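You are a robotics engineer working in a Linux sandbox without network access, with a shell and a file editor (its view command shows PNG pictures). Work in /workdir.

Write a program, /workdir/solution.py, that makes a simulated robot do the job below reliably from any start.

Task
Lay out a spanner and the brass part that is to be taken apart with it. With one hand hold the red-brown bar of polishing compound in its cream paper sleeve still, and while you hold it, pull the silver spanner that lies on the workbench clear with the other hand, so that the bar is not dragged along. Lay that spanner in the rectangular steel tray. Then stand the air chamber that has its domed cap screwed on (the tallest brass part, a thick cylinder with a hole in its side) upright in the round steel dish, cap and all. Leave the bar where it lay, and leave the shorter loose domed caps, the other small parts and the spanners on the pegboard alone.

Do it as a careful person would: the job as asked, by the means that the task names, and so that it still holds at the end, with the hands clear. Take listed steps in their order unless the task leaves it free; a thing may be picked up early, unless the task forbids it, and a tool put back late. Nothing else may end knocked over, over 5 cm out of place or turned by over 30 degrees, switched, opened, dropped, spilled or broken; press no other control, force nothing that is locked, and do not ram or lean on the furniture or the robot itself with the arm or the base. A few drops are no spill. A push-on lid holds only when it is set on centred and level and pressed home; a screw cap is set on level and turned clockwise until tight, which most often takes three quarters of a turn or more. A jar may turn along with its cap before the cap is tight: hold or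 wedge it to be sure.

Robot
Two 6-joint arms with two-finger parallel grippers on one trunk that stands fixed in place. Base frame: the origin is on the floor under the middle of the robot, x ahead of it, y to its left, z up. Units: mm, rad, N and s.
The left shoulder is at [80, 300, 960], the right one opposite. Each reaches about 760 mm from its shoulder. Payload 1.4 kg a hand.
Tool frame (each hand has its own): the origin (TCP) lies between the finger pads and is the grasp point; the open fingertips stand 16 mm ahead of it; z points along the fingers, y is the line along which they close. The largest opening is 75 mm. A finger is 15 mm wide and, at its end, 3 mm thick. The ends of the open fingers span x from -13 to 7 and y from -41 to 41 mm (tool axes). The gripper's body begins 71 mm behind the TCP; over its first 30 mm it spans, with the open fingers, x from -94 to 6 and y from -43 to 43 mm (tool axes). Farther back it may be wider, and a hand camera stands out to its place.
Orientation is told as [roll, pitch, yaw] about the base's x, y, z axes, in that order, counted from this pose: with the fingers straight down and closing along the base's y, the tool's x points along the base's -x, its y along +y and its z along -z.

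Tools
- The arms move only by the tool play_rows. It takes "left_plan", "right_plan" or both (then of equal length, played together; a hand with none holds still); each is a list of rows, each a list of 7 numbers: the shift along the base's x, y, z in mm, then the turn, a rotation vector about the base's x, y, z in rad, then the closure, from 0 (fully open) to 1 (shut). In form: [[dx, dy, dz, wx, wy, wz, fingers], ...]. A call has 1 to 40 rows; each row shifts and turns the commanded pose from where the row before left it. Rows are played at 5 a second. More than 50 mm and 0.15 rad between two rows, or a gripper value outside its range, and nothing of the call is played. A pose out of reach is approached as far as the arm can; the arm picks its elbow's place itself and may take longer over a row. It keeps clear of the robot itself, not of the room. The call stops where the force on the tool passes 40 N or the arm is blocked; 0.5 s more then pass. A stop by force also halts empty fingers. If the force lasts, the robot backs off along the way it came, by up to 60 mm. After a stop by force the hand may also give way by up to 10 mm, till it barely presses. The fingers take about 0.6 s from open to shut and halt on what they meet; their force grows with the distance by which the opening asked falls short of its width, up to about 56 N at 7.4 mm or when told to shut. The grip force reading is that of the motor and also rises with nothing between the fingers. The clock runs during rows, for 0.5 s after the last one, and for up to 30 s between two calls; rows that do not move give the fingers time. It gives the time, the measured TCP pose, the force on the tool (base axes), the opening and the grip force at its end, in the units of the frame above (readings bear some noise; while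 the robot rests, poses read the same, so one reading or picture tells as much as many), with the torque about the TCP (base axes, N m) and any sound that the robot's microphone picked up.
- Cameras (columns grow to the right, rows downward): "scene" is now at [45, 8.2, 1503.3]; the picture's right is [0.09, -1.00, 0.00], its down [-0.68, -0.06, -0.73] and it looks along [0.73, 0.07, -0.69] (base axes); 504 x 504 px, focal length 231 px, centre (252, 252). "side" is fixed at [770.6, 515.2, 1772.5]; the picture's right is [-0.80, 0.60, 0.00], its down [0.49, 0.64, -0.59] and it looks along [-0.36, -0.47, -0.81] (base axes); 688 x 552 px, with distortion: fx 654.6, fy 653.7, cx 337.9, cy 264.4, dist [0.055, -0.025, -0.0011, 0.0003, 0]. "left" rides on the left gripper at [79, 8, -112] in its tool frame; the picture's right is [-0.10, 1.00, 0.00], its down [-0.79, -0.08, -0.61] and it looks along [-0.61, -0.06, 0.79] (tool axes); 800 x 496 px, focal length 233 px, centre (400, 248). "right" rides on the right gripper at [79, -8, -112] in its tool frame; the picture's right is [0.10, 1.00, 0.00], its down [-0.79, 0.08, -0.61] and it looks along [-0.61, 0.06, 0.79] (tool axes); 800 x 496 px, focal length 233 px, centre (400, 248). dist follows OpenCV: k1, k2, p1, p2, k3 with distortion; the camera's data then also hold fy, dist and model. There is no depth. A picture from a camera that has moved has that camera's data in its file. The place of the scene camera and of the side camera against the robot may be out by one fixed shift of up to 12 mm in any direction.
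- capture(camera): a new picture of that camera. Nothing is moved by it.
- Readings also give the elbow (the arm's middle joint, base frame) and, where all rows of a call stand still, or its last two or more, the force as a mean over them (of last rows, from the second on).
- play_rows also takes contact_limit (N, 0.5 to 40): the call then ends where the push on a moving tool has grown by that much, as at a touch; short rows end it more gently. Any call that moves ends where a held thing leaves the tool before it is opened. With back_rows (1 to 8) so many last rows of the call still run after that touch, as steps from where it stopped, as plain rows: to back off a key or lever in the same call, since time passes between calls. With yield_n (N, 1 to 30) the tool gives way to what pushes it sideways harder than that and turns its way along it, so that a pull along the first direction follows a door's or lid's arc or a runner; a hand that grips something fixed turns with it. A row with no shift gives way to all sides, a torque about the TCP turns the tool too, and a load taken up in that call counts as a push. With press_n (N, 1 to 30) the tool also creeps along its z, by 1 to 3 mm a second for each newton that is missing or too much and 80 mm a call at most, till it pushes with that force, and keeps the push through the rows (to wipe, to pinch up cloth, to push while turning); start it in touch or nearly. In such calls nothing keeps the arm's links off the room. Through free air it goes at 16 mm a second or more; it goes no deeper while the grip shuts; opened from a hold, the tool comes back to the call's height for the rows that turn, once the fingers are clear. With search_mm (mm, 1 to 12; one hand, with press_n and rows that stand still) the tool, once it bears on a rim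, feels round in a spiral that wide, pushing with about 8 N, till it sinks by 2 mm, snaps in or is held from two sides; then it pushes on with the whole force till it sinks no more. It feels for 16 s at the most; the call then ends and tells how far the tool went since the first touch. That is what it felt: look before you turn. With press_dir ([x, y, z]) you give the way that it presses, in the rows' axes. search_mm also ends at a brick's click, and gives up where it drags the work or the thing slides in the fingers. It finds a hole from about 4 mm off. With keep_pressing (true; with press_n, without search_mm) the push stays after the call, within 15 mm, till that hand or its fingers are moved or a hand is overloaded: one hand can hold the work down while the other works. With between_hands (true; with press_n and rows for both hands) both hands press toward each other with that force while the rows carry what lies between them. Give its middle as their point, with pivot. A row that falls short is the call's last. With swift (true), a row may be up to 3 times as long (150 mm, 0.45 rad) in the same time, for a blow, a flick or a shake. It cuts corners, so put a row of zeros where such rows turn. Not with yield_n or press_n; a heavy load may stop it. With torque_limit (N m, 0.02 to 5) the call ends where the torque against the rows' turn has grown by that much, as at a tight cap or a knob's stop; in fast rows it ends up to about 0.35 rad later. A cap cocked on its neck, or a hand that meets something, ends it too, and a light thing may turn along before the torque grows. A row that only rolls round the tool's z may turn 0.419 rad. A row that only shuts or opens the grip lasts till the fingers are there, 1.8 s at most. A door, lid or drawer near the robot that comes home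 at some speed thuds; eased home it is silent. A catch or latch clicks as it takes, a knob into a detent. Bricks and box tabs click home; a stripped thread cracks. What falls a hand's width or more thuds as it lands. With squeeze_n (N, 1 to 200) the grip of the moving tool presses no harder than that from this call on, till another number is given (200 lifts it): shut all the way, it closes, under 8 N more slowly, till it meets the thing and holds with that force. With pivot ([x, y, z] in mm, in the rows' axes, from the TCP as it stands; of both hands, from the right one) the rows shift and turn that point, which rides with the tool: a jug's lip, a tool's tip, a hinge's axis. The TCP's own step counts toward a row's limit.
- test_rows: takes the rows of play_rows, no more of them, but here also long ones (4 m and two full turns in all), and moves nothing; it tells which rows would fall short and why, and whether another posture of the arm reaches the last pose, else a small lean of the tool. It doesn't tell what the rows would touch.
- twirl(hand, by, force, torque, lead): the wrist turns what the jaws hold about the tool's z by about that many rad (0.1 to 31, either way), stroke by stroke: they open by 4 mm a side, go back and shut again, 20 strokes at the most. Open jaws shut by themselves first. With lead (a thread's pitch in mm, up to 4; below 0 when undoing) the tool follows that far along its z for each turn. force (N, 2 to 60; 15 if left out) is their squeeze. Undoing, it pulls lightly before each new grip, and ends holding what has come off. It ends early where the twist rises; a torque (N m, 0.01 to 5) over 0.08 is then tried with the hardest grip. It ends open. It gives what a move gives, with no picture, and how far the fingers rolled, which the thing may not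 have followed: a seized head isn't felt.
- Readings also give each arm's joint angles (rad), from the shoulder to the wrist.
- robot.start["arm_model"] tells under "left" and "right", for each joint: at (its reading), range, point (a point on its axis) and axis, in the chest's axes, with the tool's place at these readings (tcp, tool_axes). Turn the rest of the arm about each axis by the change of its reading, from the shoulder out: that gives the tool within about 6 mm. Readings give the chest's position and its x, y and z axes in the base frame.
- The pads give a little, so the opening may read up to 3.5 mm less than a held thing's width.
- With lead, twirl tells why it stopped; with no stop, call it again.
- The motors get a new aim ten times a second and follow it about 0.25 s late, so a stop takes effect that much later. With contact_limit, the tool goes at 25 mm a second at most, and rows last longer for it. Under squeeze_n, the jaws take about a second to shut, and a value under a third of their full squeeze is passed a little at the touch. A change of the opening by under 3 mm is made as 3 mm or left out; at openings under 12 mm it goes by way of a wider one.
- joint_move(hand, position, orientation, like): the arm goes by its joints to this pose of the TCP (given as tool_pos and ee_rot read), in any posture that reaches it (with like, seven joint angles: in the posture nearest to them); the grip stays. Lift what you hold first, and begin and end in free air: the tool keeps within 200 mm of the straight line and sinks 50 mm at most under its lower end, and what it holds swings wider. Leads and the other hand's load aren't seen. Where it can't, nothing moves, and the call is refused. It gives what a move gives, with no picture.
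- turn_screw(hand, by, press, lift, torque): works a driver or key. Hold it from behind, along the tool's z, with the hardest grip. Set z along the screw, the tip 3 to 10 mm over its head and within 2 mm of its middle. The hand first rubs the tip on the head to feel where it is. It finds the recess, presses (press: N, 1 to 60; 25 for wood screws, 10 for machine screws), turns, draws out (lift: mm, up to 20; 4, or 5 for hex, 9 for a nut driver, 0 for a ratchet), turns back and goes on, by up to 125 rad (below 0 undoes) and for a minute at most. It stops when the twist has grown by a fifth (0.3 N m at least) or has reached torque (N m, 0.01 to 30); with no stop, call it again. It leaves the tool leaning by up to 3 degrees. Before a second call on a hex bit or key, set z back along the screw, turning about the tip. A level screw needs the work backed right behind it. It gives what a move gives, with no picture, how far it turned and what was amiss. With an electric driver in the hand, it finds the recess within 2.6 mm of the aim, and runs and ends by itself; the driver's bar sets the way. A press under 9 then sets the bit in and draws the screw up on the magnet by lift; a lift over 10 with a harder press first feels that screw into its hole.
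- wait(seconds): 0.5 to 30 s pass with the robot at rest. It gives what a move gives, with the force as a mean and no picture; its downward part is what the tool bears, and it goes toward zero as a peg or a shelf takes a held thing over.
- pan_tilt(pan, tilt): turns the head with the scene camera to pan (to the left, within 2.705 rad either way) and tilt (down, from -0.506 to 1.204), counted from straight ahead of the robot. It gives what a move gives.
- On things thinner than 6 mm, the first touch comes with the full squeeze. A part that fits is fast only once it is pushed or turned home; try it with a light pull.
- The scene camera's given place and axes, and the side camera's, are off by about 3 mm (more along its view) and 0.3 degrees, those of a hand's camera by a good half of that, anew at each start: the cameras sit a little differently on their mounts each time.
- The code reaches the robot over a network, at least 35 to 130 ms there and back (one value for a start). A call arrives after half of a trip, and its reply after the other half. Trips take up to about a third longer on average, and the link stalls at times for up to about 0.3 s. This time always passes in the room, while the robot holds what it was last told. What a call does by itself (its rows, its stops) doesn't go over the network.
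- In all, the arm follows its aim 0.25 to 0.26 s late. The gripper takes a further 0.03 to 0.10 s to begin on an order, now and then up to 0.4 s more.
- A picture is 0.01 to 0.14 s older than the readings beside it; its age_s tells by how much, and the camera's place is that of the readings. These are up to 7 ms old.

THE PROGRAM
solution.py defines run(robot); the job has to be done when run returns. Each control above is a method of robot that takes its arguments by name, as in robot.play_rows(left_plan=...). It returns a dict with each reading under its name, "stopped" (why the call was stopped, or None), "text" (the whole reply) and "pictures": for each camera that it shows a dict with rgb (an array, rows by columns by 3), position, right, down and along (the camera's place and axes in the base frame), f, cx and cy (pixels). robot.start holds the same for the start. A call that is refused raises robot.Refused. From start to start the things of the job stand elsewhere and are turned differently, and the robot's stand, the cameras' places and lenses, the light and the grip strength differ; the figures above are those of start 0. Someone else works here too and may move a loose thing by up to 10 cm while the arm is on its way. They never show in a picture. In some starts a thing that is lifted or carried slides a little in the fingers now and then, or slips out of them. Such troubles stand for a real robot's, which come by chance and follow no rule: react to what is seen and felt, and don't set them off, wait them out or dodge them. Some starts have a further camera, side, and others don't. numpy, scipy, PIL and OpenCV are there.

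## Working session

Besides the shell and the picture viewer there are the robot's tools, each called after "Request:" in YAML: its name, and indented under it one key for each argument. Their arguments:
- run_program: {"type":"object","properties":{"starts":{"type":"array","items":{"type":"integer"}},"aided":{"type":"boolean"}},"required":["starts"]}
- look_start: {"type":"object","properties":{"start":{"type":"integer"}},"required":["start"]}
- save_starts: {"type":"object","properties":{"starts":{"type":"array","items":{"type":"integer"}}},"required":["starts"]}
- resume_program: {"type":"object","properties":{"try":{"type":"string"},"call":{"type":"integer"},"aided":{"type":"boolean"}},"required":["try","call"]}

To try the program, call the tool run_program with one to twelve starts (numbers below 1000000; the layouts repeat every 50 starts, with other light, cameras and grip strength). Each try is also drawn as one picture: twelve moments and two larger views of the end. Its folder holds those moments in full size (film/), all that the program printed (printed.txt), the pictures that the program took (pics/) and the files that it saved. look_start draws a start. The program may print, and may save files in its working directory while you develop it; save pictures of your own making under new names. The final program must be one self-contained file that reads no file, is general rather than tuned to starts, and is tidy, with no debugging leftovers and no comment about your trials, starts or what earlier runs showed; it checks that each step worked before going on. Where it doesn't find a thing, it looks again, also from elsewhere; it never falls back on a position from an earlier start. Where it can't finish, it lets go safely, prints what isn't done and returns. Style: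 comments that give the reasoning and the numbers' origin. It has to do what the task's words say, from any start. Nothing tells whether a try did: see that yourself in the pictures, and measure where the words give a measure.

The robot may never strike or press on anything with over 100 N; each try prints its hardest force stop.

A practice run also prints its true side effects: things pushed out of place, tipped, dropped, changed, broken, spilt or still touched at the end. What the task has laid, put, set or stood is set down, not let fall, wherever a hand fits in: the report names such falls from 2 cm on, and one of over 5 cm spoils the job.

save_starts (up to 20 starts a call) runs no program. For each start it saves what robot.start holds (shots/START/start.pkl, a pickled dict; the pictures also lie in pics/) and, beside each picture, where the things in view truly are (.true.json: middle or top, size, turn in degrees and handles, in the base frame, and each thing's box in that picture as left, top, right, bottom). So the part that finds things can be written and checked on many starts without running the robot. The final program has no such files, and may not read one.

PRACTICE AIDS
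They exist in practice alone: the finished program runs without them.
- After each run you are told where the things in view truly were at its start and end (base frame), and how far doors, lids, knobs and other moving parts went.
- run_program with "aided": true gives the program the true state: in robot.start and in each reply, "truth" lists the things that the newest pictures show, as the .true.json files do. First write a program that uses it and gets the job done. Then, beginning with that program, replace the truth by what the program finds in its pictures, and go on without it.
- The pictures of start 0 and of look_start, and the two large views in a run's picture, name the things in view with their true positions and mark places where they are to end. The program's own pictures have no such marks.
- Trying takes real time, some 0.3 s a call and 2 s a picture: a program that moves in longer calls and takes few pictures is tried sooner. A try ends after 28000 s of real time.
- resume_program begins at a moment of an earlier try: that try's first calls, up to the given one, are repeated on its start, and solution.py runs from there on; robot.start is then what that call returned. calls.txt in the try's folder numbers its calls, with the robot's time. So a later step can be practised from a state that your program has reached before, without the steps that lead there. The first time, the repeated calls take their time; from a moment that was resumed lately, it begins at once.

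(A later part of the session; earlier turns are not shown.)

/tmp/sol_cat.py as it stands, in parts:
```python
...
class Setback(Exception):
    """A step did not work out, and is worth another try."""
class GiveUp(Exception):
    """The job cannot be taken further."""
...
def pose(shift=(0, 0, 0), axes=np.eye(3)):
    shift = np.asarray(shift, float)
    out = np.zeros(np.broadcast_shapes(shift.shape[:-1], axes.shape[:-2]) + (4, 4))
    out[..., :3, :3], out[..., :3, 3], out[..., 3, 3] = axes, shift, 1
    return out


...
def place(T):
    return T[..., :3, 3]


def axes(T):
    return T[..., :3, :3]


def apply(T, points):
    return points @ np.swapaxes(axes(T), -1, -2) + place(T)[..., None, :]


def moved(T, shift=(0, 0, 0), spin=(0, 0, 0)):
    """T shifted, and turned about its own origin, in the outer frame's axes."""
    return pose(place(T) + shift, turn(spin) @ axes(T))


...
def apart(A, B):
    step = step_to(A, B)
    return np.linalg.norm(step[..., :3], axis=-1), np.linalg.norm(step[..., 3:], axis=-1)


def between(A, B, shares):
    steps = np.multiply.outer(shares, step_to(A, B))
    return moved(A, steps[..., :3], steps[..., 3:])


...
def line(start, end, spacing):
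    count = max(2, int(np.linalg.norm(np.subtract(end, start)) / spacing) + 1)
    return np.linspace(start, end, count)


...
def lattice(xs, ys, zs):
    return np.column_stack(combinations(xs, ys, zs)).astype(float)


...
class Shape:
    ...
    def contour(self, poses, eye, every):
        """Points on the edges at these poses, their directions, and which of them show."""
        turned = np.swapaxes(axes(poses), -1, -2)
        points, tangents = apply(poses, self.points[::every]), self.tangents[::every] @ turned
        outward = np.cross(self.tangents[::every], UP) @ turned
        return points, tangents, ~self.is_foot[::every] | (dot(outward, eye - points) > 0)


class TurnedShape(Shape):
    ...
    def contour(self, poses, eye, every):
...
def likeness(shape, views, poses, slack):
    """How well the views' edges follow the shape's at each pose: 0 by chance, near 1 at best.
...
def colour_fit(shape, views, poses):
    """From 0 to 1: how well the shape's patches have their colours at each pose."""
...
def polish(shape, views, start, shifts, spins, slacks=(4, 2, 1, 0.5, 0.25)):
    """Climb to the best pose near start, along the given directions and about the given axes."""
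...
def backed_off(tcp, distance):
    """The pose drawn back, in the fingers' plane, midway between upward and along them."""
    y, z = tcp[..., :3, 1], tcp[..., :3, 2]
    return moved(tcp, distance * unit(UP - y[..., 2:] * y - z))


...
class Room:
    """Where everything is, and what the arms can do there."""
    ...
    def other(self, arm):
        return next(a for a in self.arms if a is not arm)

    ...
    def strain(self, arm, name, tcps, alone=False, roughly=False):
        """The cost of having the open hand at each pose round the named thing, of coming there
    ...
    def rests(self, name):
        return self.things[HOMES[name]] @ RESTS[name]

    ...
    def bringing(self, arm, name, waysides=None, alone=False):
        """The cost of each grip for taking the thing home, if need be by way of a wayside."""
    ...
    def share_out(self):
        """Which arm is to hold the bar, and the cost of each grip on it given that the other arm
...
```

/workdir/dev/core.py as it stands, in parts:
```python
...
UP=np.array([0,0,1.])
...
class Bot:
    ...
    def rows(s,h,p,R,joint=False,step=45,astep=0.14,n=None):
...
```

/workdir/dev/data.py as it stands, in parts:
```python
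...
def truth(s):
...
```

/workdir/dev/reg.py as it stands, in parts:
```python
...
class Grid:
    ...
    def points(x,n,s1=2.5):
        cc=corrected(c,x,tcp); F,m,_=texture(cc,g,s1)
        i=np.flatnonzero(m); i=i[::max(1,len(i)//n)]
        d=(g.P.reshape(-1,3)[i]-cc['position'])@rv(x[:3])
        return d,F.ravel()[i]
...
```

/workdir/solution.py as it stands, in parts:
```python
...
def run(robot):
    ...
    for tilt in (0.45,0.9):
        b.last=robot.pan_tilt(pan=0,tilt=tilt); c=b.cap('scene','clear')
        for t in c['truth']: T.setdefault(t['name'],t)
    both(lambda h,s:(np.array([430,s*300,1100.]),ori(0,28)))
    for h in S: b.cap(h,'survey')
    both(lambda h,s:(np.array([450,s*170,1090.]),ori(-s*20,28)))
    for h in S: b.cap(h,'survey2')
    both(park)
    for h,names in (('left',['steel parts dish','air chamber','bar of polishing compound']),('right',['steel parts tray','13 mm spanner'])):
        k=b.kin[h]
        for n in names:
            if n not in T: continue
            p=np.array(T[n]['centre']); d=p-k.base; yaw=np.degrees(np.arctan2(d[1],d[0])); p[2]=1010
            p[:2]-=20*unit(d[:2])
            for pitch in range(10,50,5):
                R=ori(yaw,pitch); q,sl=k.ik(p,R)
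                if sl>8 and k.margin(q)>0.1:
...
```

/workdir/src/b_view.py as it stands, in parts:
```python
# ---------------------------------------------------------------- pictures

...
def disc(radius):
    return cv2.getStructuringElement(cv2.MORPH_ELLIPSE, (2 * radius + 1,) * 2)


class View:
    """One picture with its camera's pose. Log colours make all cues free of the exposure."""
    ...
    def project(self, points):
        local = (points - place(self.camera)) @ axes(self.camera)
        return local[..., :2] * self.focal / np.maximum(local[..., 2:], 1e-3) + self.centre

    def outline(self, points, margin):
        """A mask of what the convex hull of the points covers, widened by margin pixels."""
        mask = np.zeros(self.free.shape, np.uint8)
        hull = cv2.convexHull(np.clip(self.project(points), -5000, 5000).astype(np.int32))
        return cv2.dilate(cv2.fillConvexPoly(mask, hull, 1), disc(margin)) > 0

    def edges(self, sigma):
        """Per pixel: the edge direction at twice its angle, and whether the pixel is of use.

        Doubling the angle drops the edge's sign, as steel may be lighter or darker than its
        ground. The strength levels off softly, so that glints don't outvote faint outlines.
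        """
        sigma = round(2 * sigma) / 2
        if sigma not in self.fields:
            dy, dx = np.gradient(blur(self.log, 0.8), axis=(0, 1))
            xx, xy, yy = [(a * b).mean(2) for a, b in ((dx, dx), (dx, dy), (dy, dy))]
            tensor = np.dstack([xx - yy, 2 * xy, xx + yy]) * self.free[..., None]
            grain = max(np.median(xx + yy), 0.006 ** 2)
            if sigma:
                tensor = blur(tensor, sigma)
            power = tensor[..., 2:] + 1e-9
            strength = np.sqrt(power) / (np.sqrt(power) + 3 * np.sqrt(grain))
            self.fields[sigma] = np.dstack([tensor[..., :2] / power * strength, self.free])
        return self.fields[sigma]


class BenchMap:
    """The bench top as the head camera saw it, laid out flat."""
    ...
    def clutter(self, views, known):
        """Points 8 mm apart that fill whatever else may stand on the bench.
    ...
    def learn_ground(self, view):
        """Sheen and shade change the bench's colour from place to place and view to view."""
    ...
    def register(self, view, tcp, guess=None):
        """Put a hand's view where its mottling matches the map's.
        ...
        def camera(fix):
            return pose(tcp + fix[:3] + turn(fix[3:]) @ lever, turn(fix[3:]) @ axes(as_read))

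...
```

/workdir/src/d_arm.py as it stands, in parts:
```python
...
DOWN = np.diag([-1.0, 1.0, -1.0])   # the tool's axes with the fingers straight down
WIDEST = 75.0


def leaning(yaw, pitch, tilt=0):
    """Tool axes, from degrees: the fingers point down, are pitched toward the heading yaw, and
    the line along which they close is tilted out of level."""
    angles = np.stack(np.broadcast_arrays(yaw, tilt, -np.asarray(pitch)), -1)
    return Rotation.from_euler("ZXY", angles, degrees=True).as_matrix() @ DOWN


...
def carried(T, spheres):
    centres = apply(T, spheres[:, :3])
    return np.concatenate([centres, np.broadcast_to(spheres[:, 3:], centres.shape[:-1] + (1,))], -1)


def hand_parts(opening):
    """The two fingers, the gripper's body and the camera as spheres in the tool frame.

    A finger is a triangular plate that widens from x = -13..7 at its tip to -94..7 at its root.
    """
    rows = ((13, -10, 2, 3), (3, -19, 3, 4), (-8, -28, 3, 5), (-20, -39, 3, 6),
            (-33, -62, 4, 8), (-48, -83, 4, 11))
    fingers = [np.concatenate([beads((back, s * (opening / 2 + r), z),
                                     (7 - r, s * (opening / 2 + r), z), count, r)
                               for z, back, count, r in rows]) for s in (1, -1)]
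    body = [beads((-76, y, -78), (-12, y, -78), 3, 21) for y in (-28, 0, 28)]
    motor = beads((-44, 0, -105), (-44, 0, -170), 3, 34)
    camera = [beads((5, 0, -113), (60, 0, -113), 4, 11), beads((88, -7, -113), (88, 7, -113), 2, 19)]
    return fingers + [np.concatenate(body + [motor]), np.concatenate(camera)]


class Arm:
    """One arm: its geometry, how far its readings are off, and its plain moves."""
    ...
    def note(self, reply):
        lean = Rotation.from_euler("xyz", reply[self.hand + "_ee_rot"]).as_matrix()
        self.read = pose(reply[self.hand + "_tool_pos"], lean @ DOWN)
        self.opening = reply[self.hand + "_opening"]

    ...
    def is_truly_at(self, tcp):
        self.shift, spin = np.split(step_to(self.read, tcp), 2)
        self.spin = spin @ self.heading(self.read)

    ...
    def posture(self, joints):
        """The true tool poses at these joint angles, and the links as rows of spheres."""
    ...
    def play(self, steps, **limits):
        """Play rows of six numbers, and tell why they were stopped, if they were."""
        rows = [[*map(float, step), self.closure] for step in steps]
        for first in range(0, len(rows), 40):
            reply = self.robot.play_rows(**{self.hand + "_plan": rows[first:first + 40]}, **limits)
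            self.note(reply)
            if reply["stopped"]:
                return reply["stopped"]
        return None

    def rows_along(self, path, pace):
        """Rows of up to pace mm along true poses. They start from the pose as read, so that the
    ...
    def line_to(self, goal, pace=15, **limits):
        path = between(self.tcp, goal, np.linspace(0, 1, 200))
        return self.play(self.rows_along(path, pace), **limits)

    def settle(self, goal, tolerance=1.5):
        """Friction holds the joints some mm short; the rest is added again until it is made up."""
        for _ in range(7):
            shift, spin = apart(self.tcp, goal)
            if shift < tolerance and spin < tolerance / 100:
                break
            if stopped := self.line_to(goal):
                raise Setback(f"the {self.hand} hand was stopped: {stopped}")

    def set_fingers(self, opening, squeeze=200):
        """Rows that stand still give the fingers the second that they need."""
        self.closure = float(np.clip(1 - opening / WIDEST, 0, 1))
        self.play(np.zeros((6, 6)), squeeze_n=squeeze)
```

```bash
cd /workdir && cat > src/f_job.py <<'EOF'
# ---------------------------------------------------------------- the job

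SURE = {"bar": 0.3, "spanner": 0.27, "tray": 0.3, "dish": 0.27, "chamber": 0.13}
TRIES = 12


class Job:
    def __init__(self, robot):
        self.robot = robot
        self.arms = [Arm(robot, hand) for hand in HANDS]
        self.room = Room(self.arms)
        self.things = self.room.things
        self.bench = None
        self.holder = None          # the arm that is holding the bar
        self.pulled = False         # whether the spanner has been pulled clear

    # ------------------------------------------------------------ seeing

    def hide_arms(self, view, own=None):
        for arm in self.arms:
            parts = [carried(arm.tcp, part) for part in hand_parts(arm.opening)]
            parts = parts[:3] if arm is own else parts + arm.posture(arm.joints(arm.tcp))[1]
            for spheres in parts:
                view.hide((spheres[:, None, :3] + spheres[:, None, 3:] * CORNERS).reshape(-1, 3))

    def hand_view(self, arm, first=False):
        """A picture by the hand's camera, which also shows where the hand and its load are."""
        view = View(self.robot.capture(camera=arm.hand)["pictures"][arm.hand])
        mount = np.linalg.inv(arm.read) @ view.camera
        view.camera = arm.tcp @ mount
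        self.hide_arms(view, arm)
        if arm.load:
            self.measure_seat(arm, view)
            view.hide(apply(arm.tcp @ arm.seat, SHAPES[arm.load].solid))
        for guess in (None,) if first else (np.zeros(6), None):
            fix, match = self.bench.register(view, place(arm.tcp), guess)
            if match > 0.4:
                arm.is_truly_at(moved(arm.tcp, fix[:3], fix[3:]))
            view.camera = arm.tcp @ mount
            if match > 0.4:
                break
        view.match = match
        self.bench.learn_ground(view)
        return view

    def measure_seat(self, arm, view):
        """Between the pads a thing can slide two ways and turn about the closing line."""
        x, y, z = axes(arm.tcp).T
        shape = SHAPES[arm.load]
        found, view.seat_score = polish(shape, [view], arm.tcp @ arm.seat, (x, z), [y])
        spins = [UP] if shape.period else []
        found, view.seat_score = polish(shape, [view], found, (x, y, z), [y] + spins, (1, 0.5, 0.25))
        arm.seat = np.linalg.inv(arm.tcp) @ found

    def look(self, arm, name):
        """Find the named thing anew, near where it was."""
        view = self.hand_view(arm)
        found, score = search(SHAPES[name], [view], self.things[name], (130, 130))[0]
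        if score < SURE[name]:
            raise Setback(f"the {name} is not to be seen where it was")
        shift, spin = apart(self.things[name], found)
        if SHAPES[name].period == np.pi and spin > np.pi / 2:
            found, spin = moved(found, spin=np.pi * UP), np.pi - spin
        self.things[name] = found
        if shift > 15 or spin > 0.15:
            raise Setback(f"the {name} has been moved")

    def survey(self):
        for arm in self.arms:
            # The hands may start as low as the bench top, just before its edge.
            arm.line_to(moved(arm.tcp, (1015 - place(arm.tcp)[2]) * UP), 40)
            self.swing(arm, pose((190, 570 * arm.side, 1040), leaning(65 * arm.side, 12)))
        self.robot.pan_tilt(pan=0, tilt=0.45)
        views = [View(self.robot.capture(camera="scene")["pictures"]["scene"])]
        self.bench = BenchMap(views[0])
        for arm in self.arms:
            self.swing(arm, self.lookout(arm))
        views += [self.hand_view(arm, first=True) for arm in self.arms]
        for name, shape in SHAPES.items():
            self.things[name], score = search(shape, views, pose((530, 0, BENCH)), (220, 600))[0]
        self.room.clutter = cKDTree(self.bench.clutter(views, map(self.room.solid, SHAPES)))
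        self.room.front_edge = np.percentile(self.bench.cells[self.bench.bare][:, 0], 0.5)

    # ------------------------------------------------------------ moving

    @staticmethod
    def lookout(arm):
        return pose((430, 300 * arm.side, 1100), leaning(0, 28))

    @staticmethod
    def swing(arm, goal):
        joints = np.linspace(*arm.joints(np.array([arm.tcp, goal])), 300)
        arm.play(arm.rows_along(arm.posture(joints)[0], 40))

    def travel(self, arm, goal):
        path = self.room.path(arm, goal)
        if path is None:
            raise Setback(f"no free way for the {arm.hand} hand")
        if stopped := arm.play(arm.rows_along(path, 22 if arm.load else 32)):
            raise Setback(f"the {arm.hand} hand was stopped: {stopped}")

    def touch(self, arm, goal):
        stopped = arm.line_to(moved(goal, -12 * UP), 4, contact_limit=5)
        return place(arm.tcp)[2] - place(goal)[2]

    # ------------------------------------------------------------ handling

    def take(self, arm, name, grip):
        grips = GRIPS[name]

        def target():
            return self.things[name] @ grips.poses[grip]

        arm.set_fingers(grips.opening)
        self.travel(arm, backed_off(target(), grips.stand_off))
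        self.look(arm, name)
        for distance in (grips.stand_off - 10, 22):
            arm.settle(backed_off(target(), distance), 3)
        self.look(arm, name)
        arm.settle(backed_off(target(), 12))
        if name == "spanner":
            self.touch(arm, target())
        else:
            arm.settle(target())
        arm.set_fingers(0, grips.squeeze)
        if not grips.width - 5 < arm.opening < grips.width + 8:
            raise Setback(f"the fingers missed the {name}")
        if name != "bar":
            arm.load, arm.seat = name, np.linalg.inv(grips.held[grip])

    def let_go(self, arm, name):
        grips = GRIPS[name]
        arm.load = None
        arm.set_fingers(grips.width + 20)
        arm.line_to(backed_off(arm.tcp, 25), 8)
        arm.line_to(backed_off(arm.tcp, grips.stand_off - 15))

    def hold_bar(self):
        cost, holder, hold, pull = self.room.share_out()
        if holder is None:
            raise GiveUp("the bar and the spanner can't both be reached")
        self.take(holder, "bar", hold)
        self.holder = holder
        return self.room.other(holder), pull

    def release_bar(self):
        if self.holder:
            holder, self.holder = self.holder, None
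            self.let_go(holder, "bar")
            self.travel(holder, self.lookout(holder))

    def lift(self, arm):
        arm.settle(moved(arm.tcp, GRIPS[arm.load].lift * UP), 8)

    def put(self, arm):
        name = arm.load
        grips, home = GRIPS[name], HOMES[name]
        costs = self.room.strain(arm, name, self.room.rests(name) @ np.linalg.inv(arm.seat))
        rest = costs.argmin()

        def target():
            return self.room.rests(name)[rest] @ np.linalg.inv(arm.seat)

        self.travel(arm, moved(target(), (grips.lift + 10) * UP))
        self.look(arm, home)
        for height in (grips.lift, grips.lift - 15):
            arm.settle(moved(target(), height * UP), 3)
        self.look(arm, home)
        arm.settle(moved(target(), (grips.lift - 22) * UP), 1)
        self.touch(arm, target())
        self.things[name] = arm.tcp @ arm.seat
        self.let_go(arm, name)


def run(robot):
    job = Job(robot)
    job.survey()
    arm, grip = job.hold_bar()
    job.take(arm, "spanner", grip)
    job.lift(arm)
    job.put(arm)
    job.hand_view(arm)
    job.travel(arm, job.lookout(arm))
    job.release_bar()
    arm = job.arms[0]
    job.take(arm, "chamber", job.room.bringing(arm, "chamber").argmin())
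    job.lift(arm)
    job.put(arm)
    job.hand_view(arm)
    job.travel(arm, job.lookout(arm))
    job.hand_view(arm)
EOF
python - <<'EOF'
p='/workdir/src/b_view.py'; s=open(p).read()
old=s[s.index("    def outline(self"):s.index("    def edges(self")]
new='''    def hide(self, points):
        """Leave out of all judging what the convex hull of these points covers."""
        ahead = points[(points - place(self.camera)) @ self.camera[:3, 2] > 10]
        if len(ahead):
            hull = cv2.convexHull(np.clip(self.project(ahead), -5000, 5000).astype(np.int32))
            cv2.polylines(cv2.fillConvexPoly(self.free, hull, 0), [hull], True, 0, 5)
            self.fields = {}

'''
s=s.replace(old,new)
open(p,'w').write(s)
p='/workdir/src/d_arm.py'; s=open(p).read()
s=s.replace("WIDEST = 75.0\n","WIDEST = 75.0\nCORNERS = 0.8 * lattice((-1, 1), (-1, 1), (-1, 1))  # stand in for a unit sphere's outline\n")
open(p,'w').write(s)
EOF
cat > dev/tail.py <<'EOF'


# ======================= dev only =======================
import pickle as _pk, time as _tm, traceback as _tb, sys as _sys
np.set_printoptions(precision=1, suppress=True, linewidth=200)
_LOG = open('log.txt', 'w', buffering=1); _CALLS = []; _N = [0]; _T0 = _tm.time()
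def dbg(*a): print(*a, file=_LOG)
_NAMES = {'bar':'bar of polishing compound','spanner':'13 mm spanner','tray':'steel parts tray','dish':'steel parts dish','chamber':'air chamber'}
class _Rec:
    def __init__(s, r): s.r = r; s.start = r.start; s.Refused = r.Refused; _CALLS.append(('start', {}, r.start)); s.truth = {}
    def __getattr__(s, n):
        f = getattr(s.r, n)
        def g(**k):
            r = f(**k); _CALLS.append((n, k, r))
            for t in r.get('truth') or []: s.truth[t['name']] = t
            if n == 'play_rows':
                h = 'left' if 'left_plan' in k else 'right'; rows = np.array(k[h+'_plan'])
                ex = {a: b for a, b in r.items() if 'hand' in a}
                dbg('   #%d %s n%d d%s %s-> %s F%s op%.1f g%.0f %s %s' % (len(_CALLS)-1, h[0], len(rows), rows[:, :3].sum(0), {a: b for a, b in k.items() if 'plan' not in a} or '', np.array(r[h+'_tool_pos']), np.array(r[h+'_force']), r[h+'_opening'], r[h+'_grasp_force'], r['stopped'] or '', ex or ''))
            return r
        return g
def _wrap(cls, name, after=None):
    f = getattr(cls, name)
    def g(self, *a, **k):
        d = ' '.join(getattr(x, 'hand', None) or (str(place(x)) if isinstance(x, np.ndarray) and x.shape == (4, 4) else str(x)[:20]) for x in a)
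        if not after: dbg('%4.0fs' % (_tm.time()-_T0), name, d)
        r = f(self, *a, **k)
        if after: after(self, a, r)
        return r
    setattr(cls, name, g)
_VIEWS = []
def _after_view(job, a, v):
    arm = a[0]; v.n = len(_CALLS)-1; v.held = (arm.load, arm.tcp @ arm.seat) if arm.load else None; v.tcp = arm.tcp; _VIEWS.append(v); v.found = []
    s = ''
    if arm.load:
        T = v.held[1]; s = ' load %s tilt%s score %.2f seat %s' % (place(T), np.degrees(T[2, :2]), getattr(v, 'seat_score', 0), place(arm.seat))
    dbg('  view #%d %s match %.2f shift %s spin %s' % (v.n, arm.hand, v.match, arm.shift, np.degrees(arm.spin)) + s)
_wrap(Job, 'hand_view', _after_view)
_wrap(Job, 'touch', lambda j, a, r: dbg('  touched at %+.1f' % r))
for _n in DEV_WRAP: _wrap(Job, _n)
_search = search
def search(shape, views, *a, **k):
    r = _search(shape, views, *a, **k); f = r[0] if isinstance(r, list) else r
    name = [n for n in SHAPES if SHAPES[n] is shape or getattr(shape, 'like', None) is SHAPES[n]]; name = name[0] if name else '?'
    t = _JOB[0].truth.get(_NAMES.get(name)); tr = ''
    if t: tr = 'true %s %.0f t%.0f' % (np.array(t['centre']), t['yaw'], t['tilt'])
    dbg('  found %s %s %.1f score %.2f %s' % (name, place(f[0]), np.degrees(np.arctan2(f[0][1, 0], f[0][0, 0])), f[1], tr))
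    for v in views:
        if hasattr(v, 'found'): v.found.append((shape, f[0]))
    return r
_JOB = [None]; _run = run
def _draw(v):
    im = np.clip(np.exp(v.log)-8, 0, 255).astype(np.uint8)
    im[cv2.morphologyEx(np.uint8(v.free), cv2.MORPH_GRADIENT, disc(1)) > 0] = (0, 0, 255)
    for shape, T in v.found + ([(SHAPES[v.held[0]], v.held[1])] if v.held else []):
        P, _, f = shape.contour(T[None], place(v.camera), 1)
        for u in v.project(P[0][f[0]])+.5:
            if 0 <= u[0] < im.shape[1] and 0 <= u[1] < im.shape[0]: im[int(u[1]), int(u[0])] = (255, 0, 255)
    cv2.putText(im, '#%d' % v.n, (5, 25), 0, .8, (255, 255, 0), 2)
    cv2.imwrite('v%03d.png' % v.n, np.ascontiguousarray(im[..., ::-1]))
def run(robot):
    _JOB[0] = _Rec(robot)
    try: _run(_JOB[0])
    except Exception:
        dbg(_tb.format_exc()); print(_tb.format_exc()[-300:])
    for v in _VIEWS: _draw(v)
    _pk.dump(_CALLS, open('calls.pkl', 'wb'))
    _pk.dump([dict(n=v.n, camera=v.camera, free=np.uint8(v.free), tcp=v.tcp, held=v.held, found=[T for _, T in v.found]) for v in _VIEWS], open('views.pkl', 'wb'))
    dbg('done %.0fs' % (_tm.time()-_T0))
EOF
cat > dev/build.sh <<'EOF'
#!/bin/bash
# build.sh [final]
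cd /workdir
cat src/*.py > solution.py
if [ "$1" != final ]; then
  echo "DEV_WRAP = [n for n in 'survey travel take let_go hold_bar release_bar lift put pull_clear recover find is_home set_aside'.split() if hasattr(Job, n)]" >> solution.py
  cat dev/tail.py >> solution.py
  [ -n "$1" ] && cat "$1" >> solution.py
fi
python -m py_compile solution.py && echo built $(wc -l < solution.py) lines
EOF
chmod +x dev/build.sh; dev/build.sh; df -h /workdir | tail -1
```

```text
built 1242 lines
/dev/vda        252G  2.4G   79G   3% /
```

Request:
run_program:
  starts: [1]
  aided: true

```text
start 1: the program ran to its end; ended at 48 s after 31 calls; force stops 0; side effects: compound bar is still touched; picture: runs/006_start1/film.png
truly, at the start (base frame, mm): bar of polishing compound middle [508.0, 139.0, 893.0], turned 168.0 degrees; 13 mm spanner middle [387.0, -8.0, 884.0], turned 86.0 degrees; parts tray top [526.0, -232.0, 884.0], turned 85.0 degrees; air chamber middle [550.0, 240.0, 901.0], turned -90.0 degrees; dish top [439.0, 421.0, 894.0], turned -98.0 degrees; steel parts dish middle [439.0, 421.0, 901.0], turned -98.0 degrees; steel parts tray middle [526.0, -232.0, 891.0], turned 85.0 degrees; domed cap middle [550.0, 240.0, 942.0], turned -90.0 degrees; threaded pipe nipple middle [638.0, 298.0, 886.0], turned -77.0 degrees; threaded pipe nipple middle [643.0, 286.0, 886.0], turned -77.0 degrees; threaded pipe nipple middle [649.0, 274.0, 886.0], turned -77.0 degrees; threaded pipe nipple middle [652.0, 260.0, 886.0], turned -81.0 degrees; tin of wax middle [630.0, -420.0, 891.0], turned -90.0 degrees; lid of the wax tin middle [630.0, -420.0, 900.0], turned -90.0 degrees; threaded pipe nipple middle [653.0, 247.0, 886.0], turned -81.0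 degrees; threaded pipe nipple middle [659.0, 235.0, 886.0], turned -79.0 degrees
truly, at the end (base frame, mm): bar of polishing compound middle [507.0, 137.0, 893.0], turned 167.0 degrees; 13 mm spanner middle [387.0, -8.0, 884.0], turned 86.0 degrees; parts tray top [526.0, -232.0, 884.0], turned 85.0 degrees; air chamber middle [550.0, 240.0, 901.0], turned -90.0 degrees; dish top [439.0, 421.0, 894.0], turned -98.0 degrees; domed cap middle [550.0, 240.0, 942.0], turned -90.0 degrees; threaded pipe nipple middle [662.0, 209.0, 886.0], turned -79.0 degrees; threaded pipe nipple middle [670.0, 198.0, 886.0], turned -80.0 degrees; threaded pipe nipple middle [660.0, 222.0, 886.0], turned -80.0 degrees; threaded pipe nipple middle [659.0, 235.0, 886.0], turned -79.0 degrees; threaded pipe nipple middle [653.0, 247.0, 886.0], turned -81.0 degrees; threaded pipe nipple middle [652.0, 260.0, 886.0], turned -81.0 degrees; threaded pipe nipple middle [649.0, 274.0, 886.0], turned -77.0 degrees; threaded pipe nipple middle [643.0, 286.0, 886.0], turned -77.0 degrees; knurled ring nut middle [708.0, 129.0, 884.0], turned -90.0 degrees; knurled ring nut middle [709.0, 144.0, 884.0], turned -90.0 degrees
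truly, parts that move: vent button slides from 0 (shut) to 4 (open) mm: -0 at the start, -0 to -0 on the way, -0 at the end; hand pump slides from 0 (shut) to 40 (open) mm: -0 at the start, -0 to -0 on the way, -0 at the end; sealing pad slides from 0 (shut) to 13 (open) mm: -0 at the start, -0 to -0 on the way, -0 at the end; clamp ram slides from 0 (shut) to 32 (open) mm: 0 at the start, 0 to 0 on the way, 0 at the end; clamp lever turns from 0 (shut) to 90 (open) degrees: 0 at the start, 0 to 0 on the way, 0 at the end
line 1200, in g
    r = f(self, *a, **k)
  File "solution.py", line 1100, in take
    self.look(arm, name)
    ~~~~~~~~~^^^^^^^^^^^
  File "solution.py", line 1041, in look
    raise Setback(f"the {name} is not to be seen where it was")
<run_path>.Setback: the spanner is not to be seen where it was
```

```bash
cd /workdir && cat > dev/vs.py <<'EOF'
# vs.py run [numbers...] : tile views
import sys,glob,cv2,numpy as np
d=glob.glob('/workdir/runs/'+sys.argv[1]+'*')[0]
fs=[d+'/v%03d.png'%int(n) for n in sys.argv[2:]] or sorted(glob.glob(d+'/v*.png'))
ims=[cv2.imread(f) for f in fs]; n=2 if len(ims)<=6 else 3
if n==3: ims=[cv2.resize(i,None,fx=.66,fy=.66,interpolation=cv2.INTER_AREA) for i in ims]
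n=min(n,len(ims))
while len(ims)%n: ims.append(ims[0]*0)
cv2.imwrite('/tmp/o.png',np.vstack([np.hstack(ims[i:i+n]) for i in range(0,len(ims),n)]))
EOF
cut -c1-170 runs/006_start1/log.txt | head -60; python dev/vs.py 006
```

```text
   0s survey 
   #1 l n4 d[  0.    0.  129.1] -> [ 307.6  297.1 1009.7] F[-2.4 -0.3 -4.2] op74.9 g0  
   #2 l n9 d[-117.6  272.9   30.3] -> [ 187.5  567.5 1045.7] F[-1.6 -5.6 -4.6] op74.9 g0  
   #3 r n4 d[  0.    0.  130.6] -> [ 306.1 -303.5 1009.6] F[-1.6  0.3 -3.4] op74.9 g0  
   #4 r n9 d[-116.1 -266.5   30.4] -> [ 190.6 -567.  1045.5] F[-1.   1.7 -0.7] op74.9 g0  
   #7 l n10 d[ 242.5 -267.5   54.3] -> [ 432.8  303.4 1100.1] F[-1.5  0.3 -1.4] op74.9 g0  
   #8 r n10 d[239.4 267.   54.5] -> [ 426.7 -298.5 1096.1] F[-3.1 -1.1 -4.4] op74.9 g0  
  view #9 left match 0.80 shift [-3.   3.6 -5. ] spin [-4.   3.8  3. ]
  view #10 right match 0.80 shift [-1.3 -2.9 -1.5] spin [0.6 2.7 1.1]
  found bar [511.7 138.6 880. ] 168.0 score 0.68 true [508. 139. 893.] 168 t0
  found spanner [389.3  -7.5 880. ] 85.9 score 0.53 true [387.  -8. 884.] 86 t1
  found tray [ 528.7 -231.7  880. ] 84.5 score 0.54 true [ 526. -232.  891.] 85 t0
  found dish [445.  422.1 880. ] 0.0 score 0.44 true [439. 421. 901.] -98 t0
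  found chamber [552.8 239.4 880. ] 0.0 score 0.35 true [550. 240. 901.] -90 t0
  20s hold_bar 
  23s take left bar 454
   #11 l n6 d[0. 0. 0.] {'squeeze_n': 200}-> [ 433.6  303.5 1100. ] F[-0.4 -0.2  1.1] op61.9 g0  
  29s travel left [493.9 142.4 966.4]
   #12 l n7 d[  63.3 -164.7 -128.5] -> [496.5 140.9 978.4] F[2.2 0.4 2.1] op61.9 g0  
  view #13 left match 0.77 shift [-0.8 10.4 -5.1] spin [-3.1  3.7  3.1]
  found bar [511.7 138.9 880. ] 167.6 score 0.69 true [508. 139. 893.] 168 t0
   #14 l n2 d[ -0.2  -8.8 -16.7] -> [496.2 133.5 962.2] F[-0.4  0.9  2. ] op61.9 g0  
   #15 l n3 d[  5.7  -2.7 -33. ] -> [501.6 127.9 929. ] F[-3.7  1.4  1.2] op61.9 g0  
  view #16 left match 0.67 shift [ 0.4 10.9 -5. ] spin [-2.9  3.8  3.2]
  found bar [511.7 138.6 880. ] 167.5 score 0.44 true [508. 139. 893.] 168 t0
   #17 l n1 d[ 0.9  1.7 -9.8] -> [502.4 128.  918.1] F[-1.4 -0.2  1.6] op61.9 g0  
   #18 l n1 d[0.1 1.6 1.1] -> [502.2 128.9 917.9] F[-3.2  0.4  0.6] op61.9 g0  
   #19 l n1 d[0.3 0.7 1.3] -> [502.  129.2 917.9] F[-0.3  0.   0.2] op61.9 g0  
   #20 l n1 d[  2.5  -0.  -10.5] -> [506.5 128.8 910.1] F[ 5.4 -3.   2.4] op61.9 g0  
   #21 l n1 d[-2.   0.4 -2.7] -> [504.1 129.  904.7] F[ 0.3 -1.3  1.5] op61.9 g0  
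   #22 l n1 d[0.4 0.2 2.7] -> [502.3 130.6 905.1] F[-5.5  1.7 -0.8] op61.9 g0  
   #23 l n1 d[ 2.2 -1.4  2.3] -> [504.6 130.  906. ] F[-0.5  0.1  0. ] op61.9 g0  
   #24 l n1 d[-0.1 -0.8  1.4] -> [505.  128.8 906.6] F[-3.8  2.1 -0.9] op61.9 g0  
   #25 l n6 d[0. 0. 0.] {'squeeze_n': 14}-> [505.6 128.6 905.9] F[-1.7  0.4  0.1] op35.7 g18  
  45s take right spanner 1375
   #26 r n6 d[0. 0. 0.] {'squeeze_n': 200}-> [ 426.7 -298.6 1096.1] F[-2.2  0.  -2.6] op47.9 g0  
  47s travel right [388.3 -21.4 951.8]
   #27 r n12 d[ -37.1  280.2 -142.8] -> [394.2 -24.8 960.7] F[-1.  -0.9  0.1] op47.9 g0  
  view #28 right match 0.63 shift [ -0.7 -12.3   0.2] spin [-0.6  3.6  0.4]
  found spanner [385.5  -7.2 880. ] 85.5 score 0.33 true [387.  -8. 884.] 86 t1
   #29 r n2 d[ -8.9  17.5 -19. ] -> [386.3  -5.8 942.9] F[4.7 3.2 2.3] op47.9 g0  
   #30 r n2 d[ -0.8   1.7 -24. ] -> [386.5  -5.4 920.4] F[2.6 2.7 1.5] op47.9 g0  
  view #31 right match 0.60 shift [  0.4 -15.1  -2.1] spin [-0.1  3.5  1. ]
  found spanner [387.   -9.3 880. ] -93.1 score 0.22 true [387.  -8. 884.] 86 t1
Traceback (most recent call last):
  File "solution.py", line 1236, in run
    try: _run(_JOB[0])
         ~~~~^^^^^^^^^
  File "solution.py", line 1160, in run
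    job.take(arm, "spanner", grip)
    ~~~~~~~~^^^^^^^^^^^^^^^^^^^^^^
  File "solution.py", line 1200, in g
    r = f(self, *a, **k)
  File "solution.py", line 1100, in take
    self.look(arm, name)
    ~~~~~~~~~^^^^^^^^^^^
  File "solution.py", line 1041, in look
    raise Setback(f"the {name} is not to be seen where it was")
<run_path>.Setback: the spanner is not to be seen where it was
```

View /tmp/o.png

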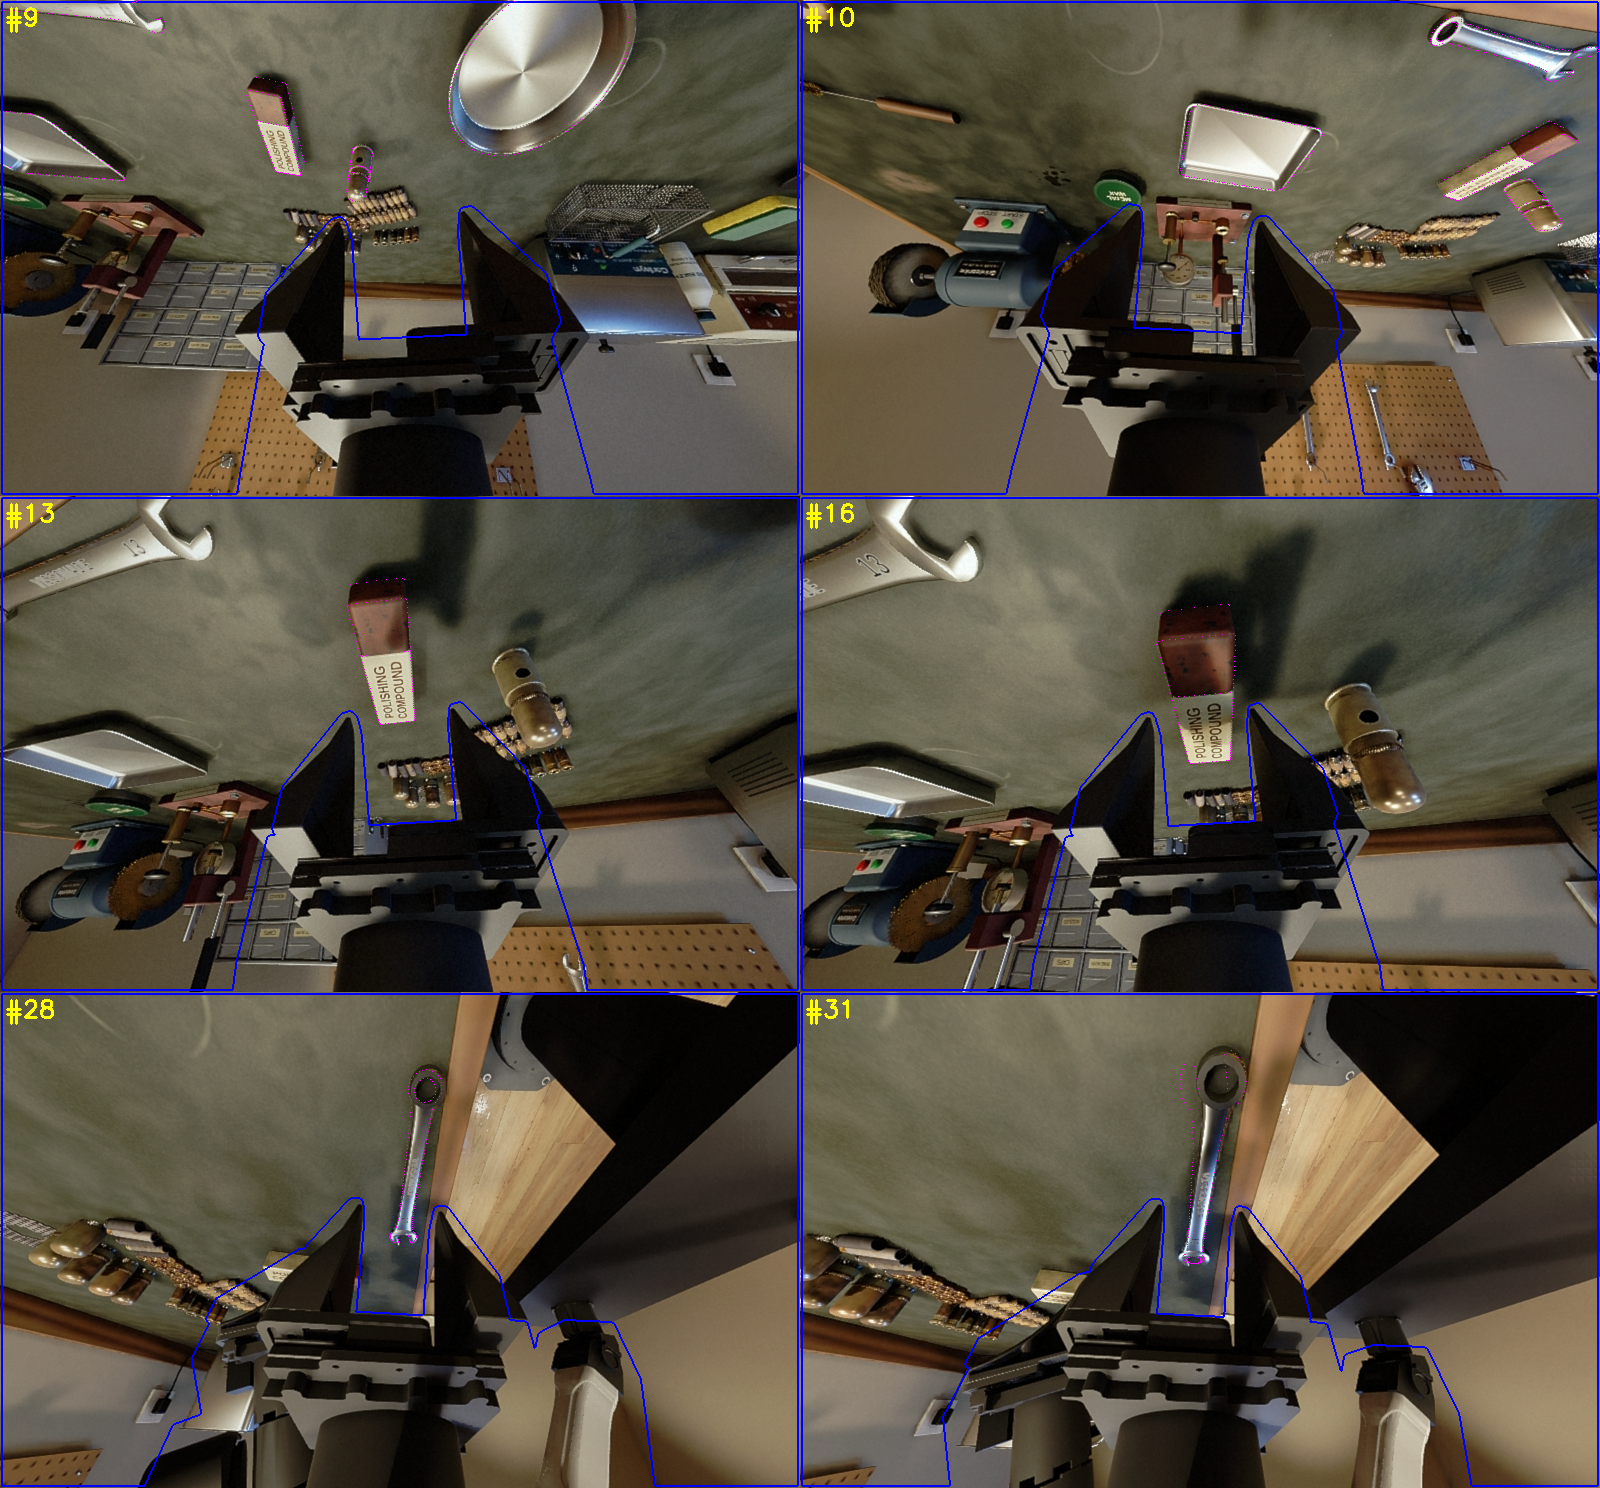

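```bash
cd /workdir && python - <<'EOF'
p='/workdir/src/f_job.py'; s=open(p).read()
old=s[s.index("        found, score = search(SHAPES[name], [view], self.things[name], (130"):s.index("        shift, spin = apart(self.things[name], found)")]
new='''        shape = SHAPES[name]
        found, score = polish(shape, [view], self.things[name], (EX, EY), [UP] if shape.period else [])
        view.tracked = (name, found, score)
        if score < 0.3:
            found, score = search(shape, [view], self.things[name], (130, 130))[0]
'''
s=s.replace(old,new).replace('''        if shift > 15 or spin > 0.15:
            raise Setback(f"the {name} has been moved")
''','')
open(p,'w').write(s)
p='/workdir/src/d_arm.py'; s=open(p).read()
s=s.replace("(-33, -62, 4, 8), (-48, -83, 4, 11))","(-33, -62, 4, 9), (-48, -81, 4, 13))")
old=s[s.index("    def settle("):s.index("    def set_fingers")]
new='''    def settle(self, goal, tolerance=2):
        """Friction holds the joints some mm short; the rest is added again until it is made up."""
        for share in (1, 0.7, 0.7, 0.7, 0.7, 0.7):
            shift, spin = apart(self.tcp, goal)
            if shift < tolerance and spin < tolerance / 80:
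                break
            rows = self.rows_along(between(self.tcp, goal, np.linspace(0, share, 200)), 12)
            if stopped := self.play(np.pad(rows, ((0, 2), (0, 0)))):
                raise Setback(f"the {self.hand} hand was stopped: {stopped}")

'''
s=s.replace(old,new)
open(p,'w').write(s)
p='/workdir/dev/tail.py'; s=open(p).read()
s=s.replace("_wrap(Job, 'touch'","""def _after_look(job, a, r):
    name = a[1]; v = _VIEWS[-1]; T = job.things[name]; v.found.append((SHAPES[name], T)); t = _JOB[0].truth.get(_NAMES.get(name))
    dbg('  look %s %s %.1f edge %.2f col %.2f' % (name, place(T), np.degrees(np.arctan2(T[1, 0], T[0, 0])), likeness(SHAPES[name], [v], T[None], .25)[0], colour_fit(SHAPES[name], [v], T[None])[0]), 'true %s %.0f' % (np.array(t['centre']), t['yaw']) if t else '')
_wrap(Job, 'look', _after_look)
_wrap(Job, 'touch'""")
s=s.replace("dbg(_tb.format_exc()); print(_tb.format_exc()[-300:])","dbg(_tb.format_exc()[-700:]); print(_tb.format_exc()[-100:])")
open(p,'w').write(s)
EOF
dev/build.sh
```

```text
built 1247 lines
```

Request:
run_program:
  starts: [1]
  aided: true

```text
start 1: the program ran to its end; ended at 151 s after 101 calls; force stops 0; side effects: 13 mm spanner was let fall 5 cm into its place; picture: runs/007_start1/film.png
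truly, at the start (base frame, mm): bar of polishing compound middle [508.0, 139.0, 893.0], turned 168.0 degrees; 13 mm spanner middle [387.0, -8.0, 884.0], turned 86.0 degrees; parts tray top [526.0, -232.0, 884.0], turned 85.0 degrees; air chamber middle [550.0, 240.0, 901.0], turned -90.0 degrees; dish top [439.0, 421.0, 894.0], turned -98.0 degrees; steel parts dish middle [439.0, 421.0, 901.0], turned -98.0 degrees; steel parts tray middle [526.0, -232.0, 891.0], turned 85.0 degrees; domed cap middle [550.0, 240.0, 942.0], turned -90.0 degrees; threaded pipe nipple middle [638.0, 298.0, 886.0], turned -77.0 degrees; threaded pipe nipple middle [643.0, 286.0, 886.0], turned -77.0 degrees; threaded pipe nipple middle [649.0, 274.0, 886.0], turned -77.0 degrees; threaded pipe nipple middle [652.0, 260.0, 886.0], turned -81.0 degrees; tin of wax middle [630.0, -420.0, 891.0], turned -90.0 degrees; lid of the wax tin middle [630.0, -420.0, 900.0], turned -90.0 degrees; threaded pipe nipple middle [653.0, 247.0, 886.0], turned -81.0 degrees; threaded pipe nipple middle [659.0, 235.0, 886.0], turned -79.0 degrees
truly, at the end (base frame, mm): bar of polishing compound middle [508.0, 137.0, 893.0], turned 167.0 degrees; 13 mm spanner middle [525.0, -233.0, 888.0], turned 55.0 degrees; parts tray top [526.0, -232.0, 884.0], turned 85.0 degrees; air chamber middle [431.0, 421.0, 915.0], turned -90.0 degrees; dish top [439.0, 421.0, 894.0], turned -98.0 degrees; domed cap middle [431.0, 421.0, 956.0], turned -90.0 degrees; steel parts tray middle [526.0, -232.0, 891.0], turned 85.0 degrees; steel parts dish middle [439.0, 421.0, 901.0], turned -98.0 degrees; hand pump middle [680.0, -330.0, 1003.0], slid to -0.0 (shut 0.0, open 40.0); clamp ram middle [690.0, -230.0, 1050.0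], slid to 0.0 (shut 0.0, open 32.0); sealing pad middle [690.0, -230.0, 983.0], slid to -0.0 (shut 0.0, open 13.0); clamp lever middle [710.0, -208.0, 1090.0], turned to 0.0 degrees (shut 0.0, open 90.0); vent button middle [670.0, -285.0, 912.0], slid to -0.0 (shut 0.0, open 4.0); lid of the wax tin middle [630.0, -420.0, 900.0], turned -90.0 degrees; threaded pipe nipple middle [638.0, 298.0, 886.0], turned -77.0 degrees; threaded pipe nipple middle [643.0, 286.0, 886.0], turned -77.0 degrees
truly, parts that move: vent button slides from 0 (shut) to 4 (open) mm: -0 at the start, -0 to -0 on the way, -0 at the end; hand pump slides from 0 (shut) to 40 (open) mm: -0 at the start, -0 to -0 on the way, -0 at the end; sealing pad slides from 0 (shut) to 13 (open) mm: -0 at the start, -0 to -0 on the way, -0 at the end; clamp ram slides from 0 (shut) to 32 (open) mm: 0 at the start, 0 to 0 on the way, 0 at the end; clamp lever turns from 0 (shut) to 90 (open) degrees: 0 at the start, 0 to 0 on the way, 0 at the end
```

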